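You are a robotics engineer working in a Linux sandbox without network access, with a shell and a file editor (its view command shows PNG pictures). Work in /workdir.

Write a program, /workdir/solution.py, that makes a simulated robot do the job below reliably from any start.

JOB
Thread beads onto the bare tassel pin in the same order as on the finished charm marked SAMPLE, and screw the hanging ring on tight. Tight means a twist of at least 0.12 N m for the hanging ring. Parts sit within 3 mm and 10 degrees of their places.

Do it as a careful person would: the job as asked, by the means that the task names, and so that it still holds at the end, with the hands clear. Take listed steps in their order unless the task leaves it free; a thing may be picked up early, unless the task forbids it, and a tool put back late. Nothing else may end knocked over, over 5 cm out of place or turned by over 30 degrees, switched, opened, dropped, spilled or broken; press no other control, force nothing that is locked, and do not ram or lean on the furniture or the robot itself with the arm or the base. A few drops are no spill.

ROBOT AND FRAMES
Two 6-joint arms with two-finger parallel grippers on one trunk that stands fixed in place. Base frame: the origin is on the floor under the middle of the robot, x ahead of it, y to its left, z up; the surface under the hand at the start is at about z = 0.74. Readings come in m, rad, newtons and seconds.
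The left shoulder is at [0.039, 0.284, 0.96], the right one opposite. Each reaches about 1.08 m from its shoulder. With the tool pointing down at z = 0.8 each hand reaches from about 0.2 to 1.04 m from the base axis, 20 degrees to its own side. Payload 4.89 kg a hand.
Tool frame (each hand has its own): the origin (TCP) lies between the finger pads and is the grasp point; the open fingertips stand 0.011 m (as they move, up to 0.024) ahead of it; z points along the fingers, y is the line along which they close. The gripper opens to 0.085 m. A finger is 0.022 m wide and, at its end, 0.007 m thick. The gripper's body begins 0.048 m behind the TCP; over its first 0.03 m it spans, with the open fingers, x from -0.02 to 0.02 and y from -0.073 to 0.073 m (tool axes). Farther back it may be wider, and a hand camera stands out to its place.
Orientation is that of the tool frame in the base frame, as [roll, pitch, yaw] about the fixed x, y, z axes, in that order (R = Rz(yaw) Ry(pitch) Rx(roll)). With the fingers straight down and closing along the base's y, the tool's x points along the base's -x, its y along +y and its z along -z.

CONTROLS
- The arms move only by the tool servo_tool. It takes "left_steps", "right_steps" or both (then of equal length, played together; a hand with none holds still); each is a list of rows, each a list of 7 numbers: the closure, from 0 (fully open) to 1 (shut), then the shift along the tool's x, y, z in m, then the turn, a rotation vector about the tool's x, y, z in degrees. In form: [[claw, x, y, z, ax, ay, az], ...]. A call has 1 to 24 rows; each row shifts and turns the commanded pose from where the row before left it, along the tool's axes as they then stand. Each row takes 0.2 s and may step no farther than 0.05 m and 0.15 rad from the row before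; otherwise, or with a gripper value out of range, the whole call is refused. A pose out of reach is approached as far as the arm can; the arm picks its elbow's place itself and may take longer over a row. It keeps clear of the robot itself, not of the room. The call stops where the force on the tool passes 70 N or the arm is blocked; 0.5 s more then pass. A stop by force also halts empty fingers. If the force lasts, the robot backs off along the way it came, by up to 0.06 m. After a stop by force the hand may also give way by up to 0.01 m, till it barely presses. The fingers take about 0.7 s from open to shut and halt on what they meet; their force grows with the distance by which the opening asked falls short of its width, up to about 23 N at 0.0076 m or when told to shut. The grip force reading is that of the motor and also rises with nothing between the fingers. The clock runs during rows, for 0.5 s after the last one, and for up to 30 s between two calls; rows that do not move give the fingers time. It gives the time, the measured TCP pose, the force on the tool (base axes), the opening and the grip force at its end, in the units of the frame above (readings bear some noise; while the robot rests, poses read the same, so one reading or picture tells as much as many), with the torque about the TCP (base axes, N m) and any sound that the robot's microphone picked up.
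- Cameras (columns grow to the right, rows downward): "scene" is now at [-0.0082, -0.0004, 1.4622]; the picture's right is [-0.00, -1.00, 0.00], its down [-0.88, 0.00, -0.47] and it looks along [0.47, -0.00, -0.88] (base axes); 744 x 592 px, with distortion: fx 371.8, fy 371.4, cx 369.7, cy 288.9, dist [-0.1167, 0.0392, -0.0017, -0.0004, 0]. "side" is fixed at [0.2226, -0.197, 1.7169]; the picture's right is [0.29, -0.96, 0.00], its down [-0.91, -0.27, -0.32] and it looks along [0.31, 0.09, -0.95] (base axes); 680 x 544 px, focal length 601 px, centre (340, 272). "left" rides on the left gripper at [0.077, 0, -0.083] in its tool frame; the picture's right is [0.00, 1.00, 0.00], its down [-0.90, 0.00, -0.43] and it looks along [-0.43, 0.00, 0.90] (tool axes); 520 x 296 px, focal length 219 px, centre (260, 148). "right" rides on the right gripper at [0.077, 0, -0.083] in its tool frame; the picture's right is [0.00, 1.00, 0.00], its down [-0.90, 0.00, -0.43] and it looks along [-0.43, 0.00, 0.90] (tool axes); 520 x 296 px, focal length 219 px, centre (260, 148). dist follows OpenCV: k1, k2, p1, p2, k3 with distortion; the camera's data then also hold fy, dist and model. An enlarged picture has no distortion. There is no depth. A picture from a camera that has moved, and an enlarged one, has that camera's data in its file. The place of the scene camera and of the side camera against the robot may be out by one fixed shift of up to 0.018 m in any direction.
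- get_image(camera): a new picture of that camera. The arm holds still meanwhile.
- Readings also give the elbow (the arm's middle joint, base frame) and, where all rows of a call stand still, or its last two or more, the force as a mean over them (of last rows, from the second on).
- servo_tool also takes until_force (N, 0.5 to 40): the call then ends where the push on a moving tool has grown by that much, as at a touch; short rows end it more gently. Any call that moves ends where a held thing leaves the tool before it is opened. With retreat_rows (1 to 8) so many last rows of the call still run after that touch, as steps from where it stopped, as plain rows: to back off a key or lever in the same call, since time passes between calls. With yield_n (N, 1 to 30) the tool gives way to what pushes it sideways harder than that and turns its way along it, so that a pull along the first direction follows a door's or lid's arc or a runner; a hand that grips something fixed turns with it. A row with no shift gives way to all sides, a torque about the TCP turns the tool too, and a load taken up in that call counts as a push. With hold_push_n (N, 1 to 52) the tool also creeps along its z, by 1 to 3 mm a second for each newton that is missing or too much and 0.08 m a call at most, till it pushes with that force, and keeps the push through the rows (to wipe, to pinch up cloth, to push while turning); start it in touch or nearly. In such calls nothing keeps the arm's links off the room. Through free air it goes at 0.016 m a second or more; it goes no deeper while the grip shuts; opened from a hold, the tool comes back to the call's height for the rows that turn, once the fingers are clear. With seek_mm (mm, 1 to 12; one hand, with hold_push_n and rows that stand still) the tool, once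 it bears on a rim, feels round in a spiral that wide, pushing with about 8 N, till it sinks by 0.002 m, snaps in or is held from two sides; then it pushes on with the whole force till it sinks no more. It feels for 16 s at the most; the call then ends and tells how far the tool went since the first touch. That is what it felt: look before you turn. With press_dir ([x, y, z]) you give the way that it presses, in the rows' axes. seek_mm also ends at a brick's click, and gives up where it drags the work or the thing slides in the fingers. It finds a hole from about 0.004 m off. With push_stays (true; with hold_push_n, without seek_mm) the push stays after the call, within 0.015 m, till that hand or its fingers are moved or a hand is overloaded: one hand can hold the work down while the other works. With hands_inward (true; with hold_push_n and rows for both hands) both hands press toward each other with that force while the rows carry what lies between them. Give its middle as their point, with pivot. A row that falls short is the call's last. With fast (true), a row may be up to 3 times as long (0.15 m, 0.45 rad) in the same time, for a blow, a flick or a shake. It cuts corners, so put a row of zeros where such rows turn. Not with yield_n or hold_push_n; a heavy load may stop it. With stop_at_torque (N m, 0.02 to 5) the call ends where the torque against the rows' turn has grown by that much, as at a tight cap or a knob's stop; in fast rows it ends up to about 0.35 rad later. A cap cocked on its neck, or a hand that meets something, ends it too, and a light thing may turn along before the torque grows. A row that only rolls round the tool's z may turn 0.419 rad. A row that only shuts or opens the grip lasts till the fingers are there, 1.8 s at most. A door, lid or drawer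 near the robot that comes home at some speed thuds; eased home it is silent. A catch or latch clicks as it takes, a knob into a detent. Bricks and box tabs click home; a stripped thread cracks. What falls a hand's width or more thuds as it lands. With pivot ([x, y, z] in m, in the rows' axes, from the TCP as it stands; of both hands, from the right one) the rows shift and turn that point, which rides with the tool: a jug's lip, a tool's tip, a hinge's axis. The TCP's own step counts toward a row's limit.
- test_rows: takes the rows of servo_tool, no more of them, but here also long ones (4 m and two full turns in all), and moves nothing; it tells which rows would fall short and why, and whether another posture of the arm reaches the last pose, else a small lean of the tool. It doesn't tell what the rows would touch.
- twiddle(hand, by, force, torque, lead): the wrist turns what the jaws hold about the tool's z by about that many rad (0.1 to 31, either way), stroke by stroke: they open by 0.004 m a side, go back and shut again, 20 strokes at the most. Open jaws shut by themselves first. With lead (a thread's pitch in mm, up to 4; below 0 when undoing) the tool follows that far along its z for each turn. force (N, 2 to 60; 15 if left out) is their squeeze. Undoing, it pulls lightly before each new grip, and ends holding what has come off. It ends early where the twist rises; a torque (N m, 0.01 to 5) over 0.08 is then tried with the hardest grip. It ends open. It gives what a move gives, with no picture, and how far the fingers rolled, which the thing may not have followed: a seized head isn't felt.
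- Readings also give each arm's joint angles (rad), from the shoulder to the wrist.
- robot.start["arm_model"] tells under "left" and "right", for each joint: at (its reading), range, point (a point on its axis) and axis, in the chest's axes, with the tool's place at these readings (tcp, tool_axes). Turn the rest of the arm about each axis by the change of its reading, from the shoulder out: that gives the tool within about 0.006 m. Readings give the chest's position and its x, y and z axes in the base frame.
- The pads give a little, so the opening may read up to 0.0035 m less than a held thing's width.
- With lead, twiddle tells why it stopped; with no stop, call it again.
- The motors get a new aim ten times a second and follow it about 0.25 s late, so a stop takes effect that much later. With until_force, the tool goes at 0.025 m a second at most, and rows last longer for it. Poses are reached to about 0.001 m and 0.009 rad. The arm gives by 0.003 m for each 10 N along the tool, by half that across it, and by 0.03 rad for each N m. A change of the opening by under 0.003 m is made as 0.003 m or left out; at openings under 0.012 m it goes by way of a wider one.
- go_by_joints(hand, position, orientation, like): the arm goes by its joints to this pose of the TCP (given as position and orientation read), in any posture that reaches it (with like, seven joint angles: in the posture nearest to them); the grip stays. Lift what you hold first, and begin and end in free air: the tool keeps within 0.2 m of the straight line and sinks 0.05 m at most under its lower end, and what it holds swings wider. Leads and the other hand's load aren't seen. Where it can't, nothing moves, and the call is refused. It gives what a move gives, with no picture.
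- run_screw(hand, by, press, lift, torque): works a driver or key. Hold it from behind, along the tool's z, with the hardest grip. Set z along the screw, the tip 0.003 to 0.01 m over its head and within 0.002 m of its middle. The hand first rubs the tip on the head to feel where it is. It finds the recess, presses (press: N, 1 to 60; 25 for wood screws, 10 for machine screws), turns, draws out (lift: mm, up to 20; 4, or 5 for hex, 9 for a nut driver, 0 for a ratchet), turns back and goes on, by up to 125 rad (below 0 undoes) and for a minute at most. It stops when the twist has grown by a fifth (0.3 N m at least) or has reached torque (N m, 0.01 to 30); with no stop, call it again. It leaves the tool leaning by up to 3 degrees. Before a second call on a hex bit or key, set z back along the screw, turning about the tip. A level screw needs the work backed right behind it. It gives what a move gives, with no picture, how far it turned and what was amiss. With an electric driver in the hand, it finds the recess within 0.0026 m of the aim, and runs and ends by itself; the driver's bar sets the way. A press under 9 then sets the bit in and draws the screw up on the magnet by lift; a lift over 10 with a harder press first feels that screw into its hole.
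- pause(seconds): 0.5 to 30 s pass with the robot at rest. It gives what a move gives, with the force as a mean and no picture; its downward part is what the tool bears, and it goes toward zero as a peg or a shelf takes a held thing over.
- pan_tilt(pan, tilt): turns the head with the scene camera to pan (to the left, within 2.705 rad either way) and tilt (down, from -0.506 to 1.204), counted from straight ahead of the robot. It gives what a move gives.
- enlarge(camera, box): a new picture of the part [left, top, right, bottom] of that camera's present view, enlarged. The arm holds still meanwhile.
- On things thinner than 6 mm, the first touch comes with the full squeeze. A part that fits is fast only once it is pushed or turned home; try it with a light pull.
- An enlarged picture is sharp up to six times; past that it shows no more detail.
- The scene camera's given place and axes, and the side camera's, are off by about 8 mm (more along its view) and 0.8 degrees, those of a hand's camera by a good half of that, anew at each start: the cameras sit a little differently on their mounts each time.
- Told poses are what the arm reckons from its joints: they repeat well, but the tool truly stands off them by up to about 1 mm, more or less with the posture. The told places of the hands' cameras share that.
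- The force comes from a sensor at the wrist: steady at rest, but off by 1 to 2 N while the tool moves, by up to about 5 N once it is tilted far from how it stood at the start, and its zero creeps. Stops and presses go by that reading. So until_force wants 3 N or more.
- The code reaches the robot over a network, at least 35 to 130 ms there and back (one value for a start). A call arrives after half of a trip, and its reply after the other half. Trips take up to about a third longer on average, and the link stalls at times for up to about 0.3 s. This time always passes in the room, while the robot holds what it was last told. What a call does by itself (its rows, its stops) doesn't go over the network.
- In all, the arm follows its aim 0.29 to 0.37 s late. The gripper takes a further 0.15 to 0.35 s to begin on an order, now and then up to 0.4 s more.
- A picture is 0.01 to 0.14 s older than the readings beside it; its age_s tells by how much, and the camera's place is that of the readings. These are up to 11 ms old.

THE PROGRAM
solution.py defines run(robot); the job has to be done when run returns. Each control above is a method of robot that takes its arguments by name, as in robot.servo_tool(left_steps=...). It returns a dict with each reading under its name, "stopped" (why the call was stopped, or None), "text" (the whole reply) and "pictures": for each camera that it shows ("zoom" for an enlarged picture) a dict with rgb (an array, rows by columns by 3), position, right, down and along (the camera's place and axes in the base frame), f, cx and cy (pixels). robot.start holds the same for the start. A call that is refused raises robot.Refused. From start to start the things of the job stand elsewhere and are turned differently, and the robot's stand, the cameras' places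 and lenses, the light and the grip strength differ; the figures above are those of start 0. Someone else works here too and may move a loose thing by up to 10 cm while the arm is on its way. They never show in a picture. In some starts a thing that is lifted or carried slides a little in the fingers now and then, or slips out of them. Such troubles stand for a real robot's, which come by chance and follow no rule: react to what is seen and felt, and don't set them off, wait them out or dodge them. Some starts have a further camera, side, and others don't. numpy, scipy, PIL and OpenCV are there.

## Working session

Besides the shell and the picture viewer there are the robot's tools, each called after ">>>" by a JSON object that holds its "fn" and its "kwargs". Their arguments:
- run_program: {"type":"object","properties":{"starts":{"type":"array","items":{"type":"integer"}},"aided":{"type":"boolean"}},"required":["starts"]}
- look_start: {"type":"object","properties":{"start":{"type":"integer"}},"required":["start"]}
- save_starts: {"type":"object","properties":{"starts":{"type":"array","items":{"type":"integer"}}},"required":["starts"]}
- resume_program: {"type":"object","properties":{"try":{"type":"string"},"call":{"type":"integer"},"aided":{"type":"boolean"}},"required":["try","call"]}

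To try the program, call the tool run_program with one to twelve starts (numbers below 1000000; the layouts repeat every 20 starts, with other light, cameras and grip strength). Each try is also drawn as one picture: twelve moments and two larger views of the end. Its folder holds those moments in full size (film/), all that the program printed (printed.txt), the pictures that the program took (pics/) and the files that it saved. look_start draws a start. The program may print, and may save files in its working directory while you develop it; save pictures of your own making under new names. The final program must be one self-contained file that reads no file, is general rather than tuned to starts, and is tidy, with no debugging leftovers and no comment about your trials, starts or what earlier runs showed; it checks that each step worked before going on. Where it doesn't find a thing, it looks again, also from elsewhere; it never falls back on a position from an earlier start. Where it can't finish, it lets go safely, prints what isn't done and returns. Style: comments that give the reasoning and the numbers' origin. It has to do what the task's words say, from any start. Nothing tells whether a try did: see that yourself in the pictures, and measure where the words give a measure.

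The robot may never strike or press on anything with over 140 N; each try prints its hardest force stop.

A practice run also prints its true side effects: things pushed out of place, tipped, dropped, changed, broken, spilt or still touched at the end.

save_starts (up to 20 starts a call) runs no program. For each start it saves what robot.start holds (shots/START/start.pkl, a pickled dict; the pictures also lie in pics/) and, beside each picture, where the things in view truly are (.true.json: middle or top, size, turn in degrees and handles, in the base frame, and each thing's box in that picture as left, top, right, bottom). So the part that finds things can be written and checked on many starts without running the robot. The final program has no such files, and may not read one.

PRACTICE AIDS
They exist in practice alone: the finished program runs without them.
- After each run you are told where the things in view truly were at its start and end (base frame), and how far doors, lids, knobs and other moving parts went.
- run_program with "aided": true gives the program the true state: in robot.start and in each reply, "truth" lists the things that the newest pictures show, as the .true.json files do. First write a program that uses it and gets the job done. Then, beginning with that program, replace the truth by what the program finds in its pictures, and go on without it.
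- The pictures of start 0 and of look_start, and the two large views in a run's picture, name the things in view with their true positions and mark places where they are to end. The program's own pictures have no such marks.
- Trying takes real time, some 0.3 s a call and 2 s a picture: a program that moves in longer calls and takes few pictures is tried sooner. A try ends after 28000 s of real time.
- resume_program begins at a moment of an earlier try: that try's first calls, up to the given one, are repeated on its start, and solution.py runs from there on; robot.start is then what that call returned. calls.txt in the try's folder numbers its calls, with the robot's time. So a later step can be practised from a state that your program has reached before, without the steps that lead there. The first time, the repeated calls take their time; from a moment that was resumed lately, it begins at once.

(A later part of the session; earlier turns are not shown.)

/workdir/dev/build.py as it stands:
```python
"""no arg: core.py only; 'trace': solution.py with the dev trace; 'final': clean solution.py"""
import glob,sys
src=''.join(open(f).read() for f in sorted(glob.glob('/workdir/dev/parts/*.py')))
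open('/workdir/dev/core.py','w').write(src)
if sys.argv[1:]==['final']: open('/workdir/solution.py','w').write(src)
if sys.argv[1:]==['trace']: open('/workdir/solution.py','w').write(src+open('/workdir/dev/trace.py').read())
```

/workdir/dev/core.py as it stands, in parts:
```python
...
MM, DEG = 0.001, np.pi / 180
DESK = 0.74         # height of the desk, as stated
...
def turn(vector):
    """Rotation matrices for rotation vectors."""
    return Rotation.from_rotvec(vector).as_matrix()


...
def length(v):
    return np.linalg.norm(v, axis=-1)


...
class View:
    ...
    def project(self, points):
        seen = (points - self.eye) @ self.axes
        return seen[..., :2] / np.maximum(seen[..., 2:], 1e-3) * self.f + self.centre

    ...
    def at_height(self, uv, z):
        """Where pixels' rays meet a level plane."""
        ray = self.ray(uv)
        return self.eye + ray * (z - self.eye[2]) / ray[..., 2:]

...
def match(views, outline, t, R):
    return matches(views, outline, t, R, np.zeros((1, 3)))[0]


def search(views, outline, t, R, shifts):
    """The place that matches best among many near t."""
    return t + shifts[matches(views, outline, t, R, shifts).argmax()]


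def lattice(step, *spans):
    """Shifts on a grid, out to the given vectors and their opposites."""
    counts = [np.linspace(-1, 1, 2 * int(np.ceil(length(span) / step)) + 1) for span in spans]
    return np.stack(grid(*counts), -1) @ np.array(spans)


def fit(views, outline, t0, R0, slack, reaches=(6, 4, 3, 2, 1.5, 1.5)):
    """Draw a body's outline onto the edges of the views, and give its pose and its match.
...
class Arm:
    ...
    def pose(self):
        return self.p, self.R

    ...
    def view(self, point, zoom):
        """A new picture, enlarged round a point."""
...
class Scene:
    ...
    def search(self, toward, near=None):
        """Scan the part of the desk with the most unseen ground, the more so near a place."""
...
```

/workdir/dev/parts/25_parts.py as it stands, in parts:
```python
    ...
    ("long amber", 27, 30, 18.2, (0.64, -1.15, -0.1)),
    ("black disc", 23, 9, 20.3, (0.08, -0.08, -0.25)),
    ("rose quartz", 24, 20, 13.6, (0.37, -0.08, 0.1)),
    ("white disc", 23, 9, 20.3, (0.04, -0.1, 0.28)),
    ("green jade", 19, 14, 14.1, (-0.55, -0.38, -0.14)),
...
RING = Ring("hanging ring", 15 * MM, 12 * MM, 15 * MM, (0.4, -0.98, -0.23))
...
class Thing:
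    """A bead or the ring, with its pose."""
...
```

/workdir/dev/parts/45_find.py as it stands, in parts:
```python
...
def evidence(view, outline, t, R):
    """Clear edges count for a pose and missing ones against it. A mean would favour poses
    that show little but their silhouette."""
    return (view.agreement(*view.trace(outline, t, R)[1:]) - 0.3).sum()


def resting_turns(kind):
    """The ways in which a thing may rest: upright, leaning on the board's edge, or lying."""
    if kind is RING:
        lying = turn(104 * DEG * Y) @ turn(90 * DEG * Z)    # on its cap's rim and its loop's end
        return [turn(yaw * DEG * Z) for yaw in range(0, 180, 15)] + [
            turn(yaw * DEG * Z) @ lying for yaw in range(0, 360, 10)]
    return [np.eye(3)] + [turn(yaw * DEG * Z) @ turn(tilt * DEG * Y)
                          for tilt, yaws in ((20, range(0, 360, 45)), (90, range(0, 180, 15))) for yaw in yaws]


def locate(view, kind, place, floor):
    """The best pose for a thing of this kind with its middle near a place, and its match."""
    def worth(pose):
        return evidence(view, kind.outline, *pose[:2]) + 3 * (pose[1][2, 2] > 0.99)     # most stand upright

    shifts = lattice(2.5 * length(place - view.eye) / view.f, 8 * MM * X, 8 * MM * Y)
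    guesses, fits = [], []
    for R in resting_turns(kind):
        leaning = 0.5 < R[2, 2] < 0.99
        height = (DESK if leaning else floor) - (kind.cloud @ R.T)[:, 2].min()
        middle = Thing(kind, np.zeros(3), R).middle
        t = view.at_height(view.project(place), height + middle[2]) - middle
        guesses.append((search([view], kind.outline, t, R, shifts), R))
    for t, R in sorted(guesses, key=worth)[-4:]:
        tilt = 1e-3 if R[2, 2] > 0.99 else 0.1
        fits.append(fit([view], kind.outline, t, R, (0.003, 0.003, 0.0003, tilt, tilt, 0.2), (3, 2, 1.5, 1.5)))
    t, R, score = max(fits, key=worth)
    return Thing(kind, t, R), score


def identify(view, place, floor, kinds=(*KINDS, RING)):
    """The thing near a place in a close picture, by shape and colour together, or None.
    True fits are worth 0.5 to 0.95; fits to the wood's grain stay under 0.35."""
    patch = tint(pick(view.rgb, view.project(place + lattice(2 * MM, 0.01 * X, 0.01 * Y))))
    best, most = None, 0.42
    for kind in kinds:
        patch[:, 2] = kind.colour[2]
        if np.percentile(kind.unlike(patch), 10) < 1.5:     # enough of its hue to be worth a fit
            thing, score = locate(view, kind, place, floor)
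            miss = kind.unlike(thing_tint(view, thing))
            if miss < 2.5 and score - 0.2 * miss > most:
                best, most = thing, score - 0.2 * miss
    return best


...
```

```bash
cd /workdir; python - <<'E'
import re
f='dev/parts/45_find.py'; s=open(f).read()
a=s.index('def resting_turns'); b=s.index('def identify')
s=s[:a]+'''def resting_turns(kind):
    """The orientations in which a thing may rest: upright, lying, or leaning on the board's edge."""
    def turned(R, step, end):
        return turn(np.outer(range(0, end, step), DEG * Z)) @ R

    if kind is RING:    # it lies on its cap's rim and its loop's end
        return turned(np.eye(3), 15, 180), turned(turn(104 * DEG * Y) @ turn(90 * DEG * Z), 10, 360)
    return [np.eye(3)], turned(turn(90 * DEG * Y), 15, 180), turned(turn(20 * DEG * Y), 45, 360)


def locate(view, kind, place, floor):
    """The best pose for a thing of this kind with its middle near a place, and its match."""
    def worth(pose):
        return evidence(view, kind.outline, *pose[:2]) + 3 * (pose[1][2, 2] > 0.99)     # most stand upright

    def guess(R):
        leaning = 0.5 < R[2, 2] < 0.99
        height = (DESK if leaning else floor) - (kind.cloud @ R.T)[:, 2].min()
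        middle = Thing(kind, np.zeros(3), R).middle
        return search([view], kind.outline, view.at_height(view.project(place), height + middle[2]) - middle, R, shifts), R

    shifts = lattice(3 * length(place - view.eye) / view.f, kind.width / 2 * X, kind.width / 2 * Y)
    fits = []
    for turns in resting_turns(kind):
        for t, R in sorted(map(guess, turns), key=worth)[-2:]:
            tilt = 1e-3 if R[2, 2] > 0.99 else 0.1
            fits.append(fit([view], kind.outline, t, R, (0.003, 0.003, 0.0005, tilt, tilt, 0.2), (5, 3, 2, 1.5, 1.5)))
    t, R, score = max(fits, key=worth)
    return Thing(kind, t, R), score


'''+s[b:]
open(f,'w').write(s)
f='dev/parts/25_parts.py'; s=open(f).read()
s=s.replace('(0.08, -0.08, -0.25)','(0.08, -0.08, -0.28)').replace('(0.04, -0.1, 0.28)','(0.04, -0.1, 0.23)')
open(f,'w').write(s)
E
python dev/build.py; ls -la /tmp/sets.pkl; ls runs; time python dev/t_id.py
```

```text
-rw-r--r-- 1 agent agent 162220762 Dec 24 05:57 /tmp/sets.pkl
002_start0
003_start0
004_start0
005_start0
006_start0
007_start0
008_start0
009_start0
010_start5
011_start0
012_start20
012_start23
013_start21
013_start22
013_start23
013_start24
013_start27
013_start28
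013_start30
013_start32
013_start34
013_start38
014_start1
015_start1
016_start0
016_start12
016_start18
016_start2
016_start3
016_start4
016_start7
016_start8
017_start0
018_start0
MISS 016_start18 125 hanging ring 0 [0. 0. 3.]
FALSE 016_start2 123 white disc [0.894 0.006 0.75 ]
FALSE 016_start2 216 black disc [ 0.474 -0.354  0.75 ]
OFF 016_start2 283 rose quartz 0 89 [-2.7  1.1  2. ]
351 ok
real	2m0.075s
user	3m54.387s
sys	0m2.645s
```

```bash
cd /workdir; cat dev/see.py; python dev/see.py 016_start18:125 016_start2:123 016_start2:216 016_start2:283
```

```text
"""see.py run:n ... -> v.png of these pictures with a fresh identify"""
import sys; sys.path.insert(0,'/workdir/dev')
from sets import *; from common import tile
ims=[]
for a in sys.argv[1:]:
    run,n=a.split(':'); L=pickle.load(open(f'/workdir/runs/{run}/log.pkl','rb'))
    q=[e for e in L if e['tag']=='view' and e['n']==int(n)][0]; v=vw(q)
    im=cv2.resize(v.rgb[:,:,::-1],None,fx=2,fy=2,interpolation=cv2.INTER_CUBIC)
    if q['point'][2]<.78:
        r=identify(v,q['point'],DESK)
        if r: draw(v,r.kind.outline,r.t,r.R,2,im); a+=' '+r.kind.name+str(thing_tint(v,r).round(2))
    cv2.circle(im,tuple((v.project(q['point'])*2).astype(int)),4,(0,0,255),-1)
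    im=cv2.resize(im,(520,296),interpolation=cv2.INTER_AREA); cv2.putText(im,a,(3,12),0,.45,(0,255,0)); ims.append(im)
cv2.imwrite('/workdir/dev/v.png',tile(ims,3))
```

View /workdir/dev/v.png

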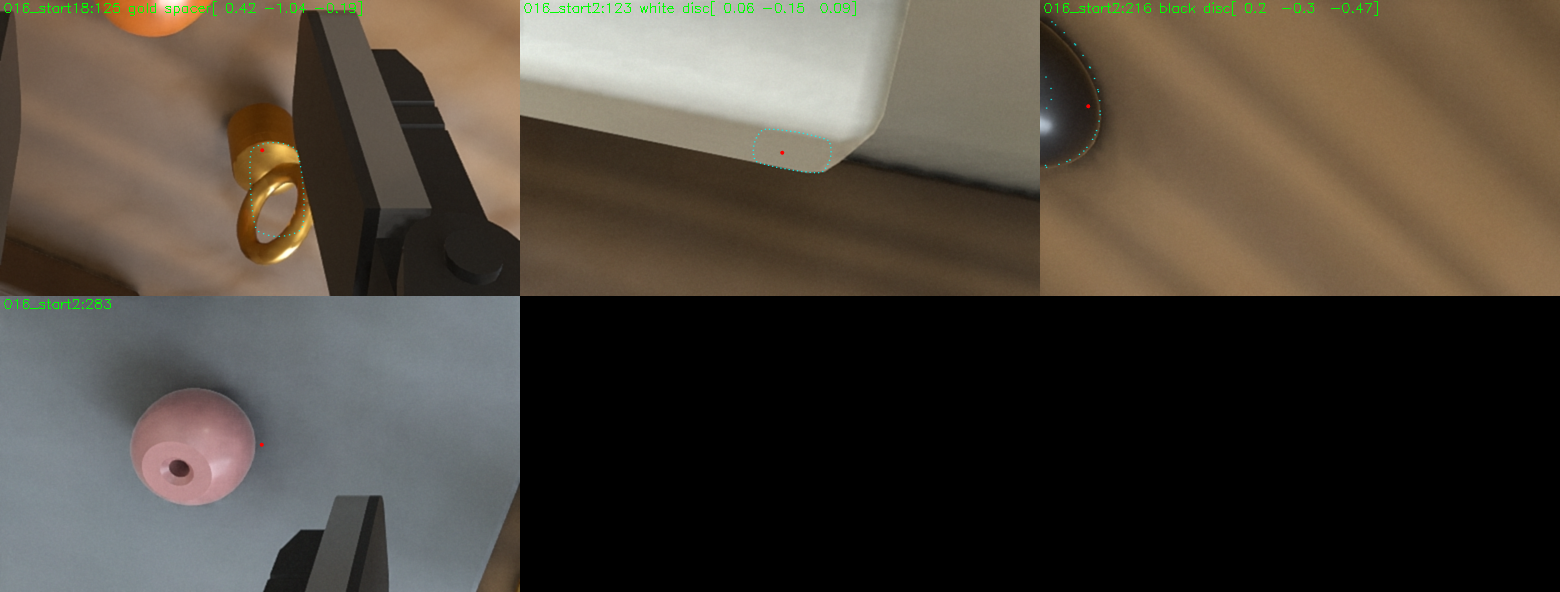

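```bash
cd /workdir; cat runs/018_start0/printed.txt | cut -c1-200 | head -50; echo; cat runs/017_start0/printed.txt | cut -c1-200 | head -40; grep -n "twist\|fingers" runs/016_start0/trace.txt | tail -60 | cut -c1-160
```

```text
start [ 437.6 -110.9 1012.4] F [-0.3 -0.3 -0.7] Tz -0.009 gap 0.0149 []
over [ 437.6 -105.  1007.3] F [-0.4  0.5  0.2] Tz 0.001 gap 0.0149 ([0.438, -0.107, 1.0], 12, 96.0, [0.981, 1.019])
STOP stopped in row 9 (right hand): the force on the tool changed by as much as was a
seated [ 437.5 -105.   998.9] F [-0.6  0.8  1. ] Tz -0.025 gap 0.0149 ([0.438, -0.108, 0.992], 6, 97.0, [0.973, 1.01])
turned [ 441.5 -107.1  998.8] F [-0.1  0.2  3.2] Tz 0.018 gap 0.0149 ([0.439, -0.109, 0.992], 6, 37.0, [0.973, 1.01])
turned [ 442.5 -111.8  998.3] F [ 0.3 -0.1  2.4] Tz -0.009 gap 0.0149 ([0.439, -0.11, 0.991], 0, -22.0, [0.974, 1.009])
turned [ 438.5 -114.1  997.8] F [1.6 0.3 1.9] Tz -0.019 gap 0.0149 ([0.438, -0.11, 0.991], 0, -81.0, [0.973, 1.008])
open [ 438.7 -114.   996.9] F [ 0.4 -0.4 -0.7] Tz 0.007 gap 0.0319 ([0.438, -0.11, 0.991], 0, -81.0, [0.974, 1.008])
rest [ 438.7 -114.   996.9] F [ 0.4 -0.4 -0.7] Tz 0.007 gap 0.0319 ([0.438, -0.11, 0.991], 0, -81.0, [0.974, 1.008])
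up [ 438.  -114.  1046.3] F [ 0.6 -0.3 -0.9] Tz 0.013 gap 0.0319 ([0.438, -0.11, 0.991], 0, -81.0, [0.974, 1.008])
down [ 438.3 -109.7 1012.5] F [ 0.   0.5 -0.4] Tz 0.0 gap 0.0319 ([0.438, -0.11, 0.991], 0, -81.0, [0.974, 1.008])
shut [ 438.3 -109.7 1012.5] F [-0.1  0.3 -0.4] Tz -0.01 gap 0.0041 ([0.438, -0.11, 0.991], 0, -90.0, [0.974, 1.008])
  turned [ 438.1 -109.7 1012.3] F [0.4 0.6 0. ] Tz -0.03 gap 0.0041 ([0.438, -0.11, 0.991], 0, -180.0, [0.973, 1.008])
  turned [ 438. -110. 1012.] F [ 0.3  0.2 -0.6] Tz -0.02 gap 0.0041 ([0.438, -0.11, 0.99], 0, 91.0, [0.973, 1.008])
shut [ 437.9 -109.7 1012.8] F [ 0.8  0.3 -0.4] Tz 0.0 gap 0.0041 ([0.438, -0.11, 0.99], 0, 90.0, [0.973, 1.008])
  turned [ 437.9 -109.7 1012.6] F [ 0.3  0.1 -0.3] Tz -0.02 gap 0.0041 ([0.438, -0.11, 0.99], 0, 0.0, [0.973, 1.008])
  turned [ 438.  -109.7 1012.4] F [0.  0.3 0.2] Tz -0.02 gap 0.0041 ([0.438, -0.11, 0.99], 0, -89.0, [0.973, 1.007])
shut [ 437.8 -109.5 1013.2] F [0.4 0.7 0. ] Tz -0.01 gap 0.0041 ([0.438, -0.11, 0.99], 0, -90.0, [0.973, 1.007])
  turned [ 438.5 -110.5 1013. ] F [-0.3  0.4 -0.6] Tz -0.009 gap 0.0041 ([0.438, -0.111, 0.99], 0, -180.0, [0.972, 1.007])
  turned [ 438.3 -110.4 1013.1] F [ 0.  -0.1  0.2] Tz -0.01 gap 0.0041 ([0.438, -0.11, 0.99], 0, 92.0, [0.972, 1.007])
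shut [ 437.8 -108.7 1014.2] F [ 0.9 -0.2 -0.7] Tz -0.0 gap 0.0041 ([0.438, -0.11, 0.989], 0, 90.0, [0.972, 1.007])
  turned [ 439.8 -110.2 1013.9] F [-0.7  0.1 -0.2] Tz -0.01 gap 0.0041 ([0.439, -0.11, 0.989], 0, 0.0, [0.972, 1.007])
  turned [ 437.6 -111.4 1013.8] F [ 0.1  0.1 -0.4] Tz -0.021 gap 0.0041 ([0.438, -0.11, 0.989], 0, -89.0, [0.972, 1.006])
shut [ 439.4 -108.4 1014.8] F [ 0.4  0.2 -0.2] Tz 0.01 gap 0.0041 ([0.439, -0.11, 0.989], 0, -90.0, [0.972, 1.006])
  turned [ 439.7 -110.9 1014.6] F [ 0.  -0.1 -0.2] Tz -0.01 gap 0.0041 ([0.438, -0.111, 0.989], 0, 180.0, [0.971, 1.006])
  turned [ 437.3 -111.9 1014.3] F [-0.1  0.3 -0.3] Tz -0.03 gap 0.0041 ([0.438, -0.11, 0.988], 0, 92.0, [0.971, 1.006])
shut [ 438.9 -108.9 1014.7] F [-0.1  0.2 -0.4] Tz -0.0 gap 0.0041 ([0.439, -0.11, 0.988], 0, 90.0, [0.971, 1.006])
  turned [ 438.8 -110.2 1014.4] F [0.7 0.5 0.2] Tz -0.021 gap 0.0041 ([0.438, -0.11, 0.988], 0, 0.0, [0.971, 1.006])
  turned [ 438.4 -111.2 1014.3] F [0.1 0.6 0.1] Tz -0.02 gap 0.0041 ([0.438, -0.11, 0.988], 0, -89.0, [0.971, 1.006])
shut [ 438.2 -110.2 1014.8] F [-0.3  0.8 -0.4] Tz 0.01 gap 0.0041 ([0.438, -0.11, 0.988], 0, -90.0, [0.971, 1.005])
  turned [ 437.9 -110.1 1015. ] F [ 0.1  0.1 -0.6] Tz -0.02 gap 0.0041 ([0.438, -0.11, 0.988], 0, -180.0, [0.971, 1.005])
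  turned [ 438.7 -110.  1014.9] F [ 0.4  0.1 -0.3] Tz -0.01 gap 0.0041 ([0.439, -0.11, 0.988], 0, 91.0, [0.971, 1.005])
shut [ 437.  -109.5 1015.9] F [ 0.   0.  -0.2] Tz 0.01 gap 0.0041 ([0.437, -0.11, 0.987], 0, 90.0, [0.97, 1.005])
  turned [ 438.4 -109.1 1015.7] F [ 0.3 -0.6 -0.3] Tz -0.02 gap 0.0041 ([0.438, -0.109, 0.987], 0, 0.0, [0.97, 1.005])
STOP stopped in row 4 (right hand): the torque grew by the amount asked; the commande
  turned [ 438.6 -109.2 1015.6] F [ 0.3  0.8 -0.6] Tz 0.009 gap 0.0041 ([0.438, -0.109, 0.987], 0, -24.0, [0.97, 1.005])
shut [ 437.5 -110.8 1015.3] F [ 0.3  0.6 -0.1] Tz 0.001 gap 0.0041 ([0.438, -0.111, 0.987], 0, -25.0, [0.97, 1.004])
STOP stopped in row 3 (right hand): the torque grew by the amount asked; the commande
  turned [ 437.6 -110.7 1015.3] F [0.5 0.4 0.7] Tz 0.11 gap 0.0041 ([0.438, -0.111, 0.987], 0, -30.0, [0.97, 1.005])
STOP stopped in row 3 (right hand): the torque grew by the amount asked; the commande
  turned [ 437.6 -110.6 1015.3] F [ 0.3  0.1 -0.4] Tz 0.11 gap 0.0041 ([0.438, -0.111, 0.987], 0, -37.0, [0.97, 1.004])
end [ 438.1 -109.1 1015.7] F [0.2 0.7 0.2] Tz 0.001 gap 0.0319 ([0.438, -0.11, 0.987], 0, -37.0, [0.97, 1.004])

start [ 437.6 -110.9 1012.4] F [-0.3 -0.3 -0.7] Tz -0.009 gap 0.0149 []
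over [ 437.4 -110.2 1007.1] F [-0.4  0.5 -0.3] Tz -0.021 gap 0.0149 ([0.438, -0.11, 1.0], 1, 96.0, [0.982, 1.017])
STOP stopped in row 9 (right hand): the force on the tool changed by as much as was a
seated [ 437.8 -110.1  998.7] F [0.  0.5 0.3] Tz -0.011 gap 0.0149 ([0.438, -0.11, 0.991], 0, 96.0, [0.974, 1.008])
open [ 437.8 -110.1  998.7] F [ 0.1  0.3 -0.1] Tz -0.021 gap 0.0319 ([0.438, -0.11, 0.991], 0, 96.0, [0.974, 1.008])
rest [ 437.8 -110.1  998.7] F [ 0.1  0.3 -0.1] Tz -0.021 gap 0.0319 ([0.438, -0.11, 0.991], 0, 96.0, [0.974, 1.008])
up [ 437.6 -110.3 1048.1] F [-0.1  0.1  0.3] Tz 0.01 gap 0.0319 ([0.438, -0.11, 0.991], 0, 96.0, [0.974, 1.008])
down [ 437.8 -109.6 1012.5] F [-0.8  0.  -0.2] Tz 0.0 gap 0.0319 ([0.438, -0.11, 0.991], 0, 96.0, [0.974, 1.008])
shut [ 437.7 -109.6 1012.5] F [-0.7  0.   0.3] Tz 0.0 gap 0.0041 ([0.438, -0.11, 0.991], 0, 90.0, [0.974, 1.008])
  turned [ 438.  -109.5 1012.6] F [ 0.4  0.5 -0.1] Tz -0.03 gap 0.0041 ([0.438, -0.11, 0.991], 0, 0.0, [0.974, 1.009])
  turned [ 438.2 -110.  1012.5] F [-0.1  0.1  0.3] Tz -0.04 gap 0.0041 ([0.438, -0.11, 0.991], 0, -89.0, [0.974, 1.008])
shut [ 438.3 -110.5 1013.5] F [-0.1  0.2  0.1] Tz 0.0 gap 0.0041 ([0.438, -0.11, 0.991], 0, -90.0, [0.973, 1.008])
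  turned [ 437.7 -109.6 1013.2] F [ 0.3  0.2 -0.2] Tz -0.009 gap 0.0041 ([0.439, -0.11, 0.99], 0, -180.0, [0.973, 1.008])
  turned [ 437.7 -109.7 1013. ] F [ 0.9  0.6 -0.3] Tz -0.01 gap 0.0041 ([0.438, -0.11, 0.99], 0, 92.0, [0.973, 1.007])
end [ 439.1 -109.9 1014.1] F [-0.1  0.1 -0.1] Tz 0.01 gap 0.0319 ([0.438, -0.11, 0.99], 0, 92.0, [0.973, 1.007])
143:[243 t=265] fingers 0 17.5 z 766.0 F [ 0.3 -0.5  0.1] Tz 0.02
150:[253 t=279] fingers 31.0 30.5 z 974.7 F [ 0.9 -0.3  0.6] Tz 0.02
154:[263 t=291] fingers 0 17.5 z 765.5 F [ 0.7 -0.3  0. ] Tz 0.01
161:[273 t=303] fingers 31.0 30.7 z 987.9 F [-0.2 -0.1 -0.4] Tz 0.04
170:[284 t=314] fingers 27.0 26.9 z 1111.2 F [ 1.  -0.8 -0.6] Tz 0.09
177:[285 t=319] fingers 27.0 26.9 z 1368.1 F [ 0.   0.  -0.4] Tz 0.02
180:[295 t=334] fingers 0 14.9 z 764.9 F [ 0.   0.1 -0.1] Tz 0.01
189:[306 t=349]    twist False z 998.2 F [0. 0. 5.] Tz 0.03 [0.973, 1.008]
190:[307 t=351] fingers 32.4 31.9 z 998.2 F [ 0.3  0.2 -0.2] Tz 0.01
191:[309 t=358]    twist False z 1012.8 F [ 0.4  0.2 -0.1] Tz 0.0 [0.973, 1.008]
192:[310 t=359] fingers 0 4.1 z 1012.7 F [-0.5  0.  -0.2] Tz -0.01
193:[311 t=366]    twist False z 1012.0 F [ 0.3 -0.2 -0.4] Tz 0.02 [0.973, 1.008]
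194:[312 t=367] fingers 32.4 31.9 z 1013.3 F [ 0.1  0.5 -0.3] Tz 0.0
195:[313 t=372]    twist False z 1013.0 F [-0.1  0.   0. ] Tz 0.0 [0.973, 1.007]
196:[314 t=374] fingers 0 4.1 z 1013.0 F [-0.6 -0.1  0.1] Tz 0.01
197:[315 t=380]    twist False z 1012.8 F [ 0.3 -0.3 -0.4] Tz 0.02 [0.972, 1.007]
198:[316 t=381] fingers 32.4 31.9 z 1012.7 F [ 0.8  0.  -0.6] Tz 0.0
199:[317 t=386]    twist False z 1013.1 F [ 0.2 -0.4 -0.5] Tz 0.0 [0.972, 1.007]
200:[318 t=388] fingers 0 4.1 z 1013.1 F [-0.2 -0.4 -0.4] Tz 0.02
201:[319 t=394]    twist False z 1012.8 F [ 0.2  0.3 -0.2] Tz 0.02 [0.972, 1.007]
202:[320 t=395] fingers 32.4 31.9 z 1012.8 F [ 0.2  0.4 -0.2] Tz -0.01
203:[321 t=400]    twist False z 1012.6 F [ 0.1  0.5 -0.3] Tz 0.01 [0.972, 1.006]
204:[322 t=402] fingers 0 4.1 z 1012.7 F [-0.1  0.3 -0.2] Tz 0.01
205:[323 t=407]    twist False z 1012.2 F [ 0.  -0.1 -0.3] Tz 0.02 [0.971, 1.006]
206:[324 t=409] fingers 32.4 31.9 z 1013.2 F [-0.4 -0.2 -0.3] Tz -0.01
207:[325 t=414]    twist False z 1012.7 F [ 0.1  0.6 -0.3] Tz 0.01 [0.971, 1.006]
208:[326 t=416] fingers 0 4.1 z 1012.6 F [-0.5  0.3 -0.4] Tz 0.02
209:[327 t=422]    twist False z 1012.4 F [ 0.8  0.4 -0.6] Tz 0.02 [0.971, 1.006]
210:[328 t=423] fingers 32.4 31.9 z 1012.6 F [ 0.1  0.4 -0.1] Tz 0.0
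211:[329 t=428]    twist False z 1013.1 F [0.7 0.2 0. ] Tz -0.01 [0.971, 1.005]
212:[330 t=430] fingers 0 4.1 z 1013.1 F [ 0.7 -0.2 -0.4] Tz -0.01
213:[331 t=438]    twist False z 1012.8 F [ 0.4 -0.1  0. ] Tz 0.01 [0.97, 1.005]
214:[332 t=440] fingers 32.4 31.9 z 1012.8 F [ 0.2  0.  -0.2] Tz -0.01
215:[333 t=445]    twist False z 1012.8 F [0.3 0.3 0.1] Tz 0.01 [0.97, 1.005]
216:[334 t=447] fingers 0 4.1 z 1012.8 F [ 0.5  0.2 -0.2] Tz 0.0
218:[335 t=455]    twist True z 1012.0 F [-0.1 -0.3 -0.3] Tz -0.01 [0.97, 1.005]
219:[336 t=456]    twist False z 1012.2 F [ 0.7 -1.1  0.2] Tz 0.03 [0.97, 1.004]
220:[337 t=456]    twist False z 1012.2 F [ 0.9 -1.   0.1] Tz 0.05 [0.97, 1.004]
221:[338 t=457]    twist False z 1012.2 F [ 0.7 -1.1  0.8] Tz 0.05 [0.97, 1.005]
222:[339 t=458]    twist False z 1012.1 F [ 0.9 -0.6 -0.1] Tz 0.06 [0.97, 1.004]
223:[340 t=459]    twist False z 1012.1 F [ 1.5  0.8 -0.1] Tz 0.06 [0.97, 1.004]
224:[341 t=460]    twist False z 1012.2 F [ 0.8 -0.7 -1. ] Tz 0.07 [0.97, 1.005]
225:[342 t=461]    twist False z 1012.2 F [ 1.   0.2 -0.5] Tz 0.08 [0.97, 1.004]
226:[343 t=462]    twist False z 1012.5 F [1.2 0.4 0. ] Tz 0.09 [0.97, 1.004]
227:[344 t=463]    twist False z 1012.2 F [ 1.4  0.3 -0.1] Tz 0.1 [0.97, 1.004]
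228:[345 t=464]    twist False z 1012.2 F [ 0.2 -0.6  0.2] Tz 0.11 [0.97, 1.005]
229:[346 t=465]    twist False z 1012.1 F [ 0.9  0.2 -0.1] Tz 0.14 [0.97, 1.004]
230:[347 t=466]    twist False z 1012.1 F [ 0.4  0.1 -0.1] Tz 0.14 [0.97, 1.004]
231:[348 t=466]    twist False z 1012.0 F [ 0.5 -0.7 -0.2] Tz 0.14 [0.97, 1.004]
232:[349 t=467]    twist False z 1012.1 F [0.3 0.  0.5] Tz 0.16 [0.97, 1.004]
233:[350 t=468]    twist False z 1012.0 F [ 0.5 -1.3 -0.9] Tz 0.19 [0.97, 1.004]
234:[351 t=470] fingers 32.4 31.9 z 1012.0 F [ 0.4  0.  -1.1] Tz -0.01
235:[352 t=475]    twist False z 1012.3 F [ 0.9  0.5 -0.7] Tz 0.0 [0.97, 1.004]
236:[353 t=477] fingers 0 4.1 z 1012.3 F [ 0.4  0.7 -0.5] Tz 0.09
238:[354 t=478]    twist True z 1012.3 F [0.3 0.4 0.1] Tz 0.0 [0.97, 1.004]
239:[355 t=479]    twist False z 1012.3 F [0.  1.3 0.5] Tz 0.03 [0.97, 1.004]
240:[356 t=480]    twist False z 1012.5 F [0.4 0.9 0.2] Tz 0.18 [0.97, 1.005]
241:[357 t=481]    twist False z 1012.3 F [0.4 1.  0. ] Tz 0.23 [0.97, 1.004]
242:[358 t=482] fingers 32.4 31.9 z 1012.4 F [0.4 0.5 0. ] Tz -0.01
243:[359 t=483] fingers 32.4 31.9 z 1012.4 F [0.7 0.5 0. ] Tz -0.01
```

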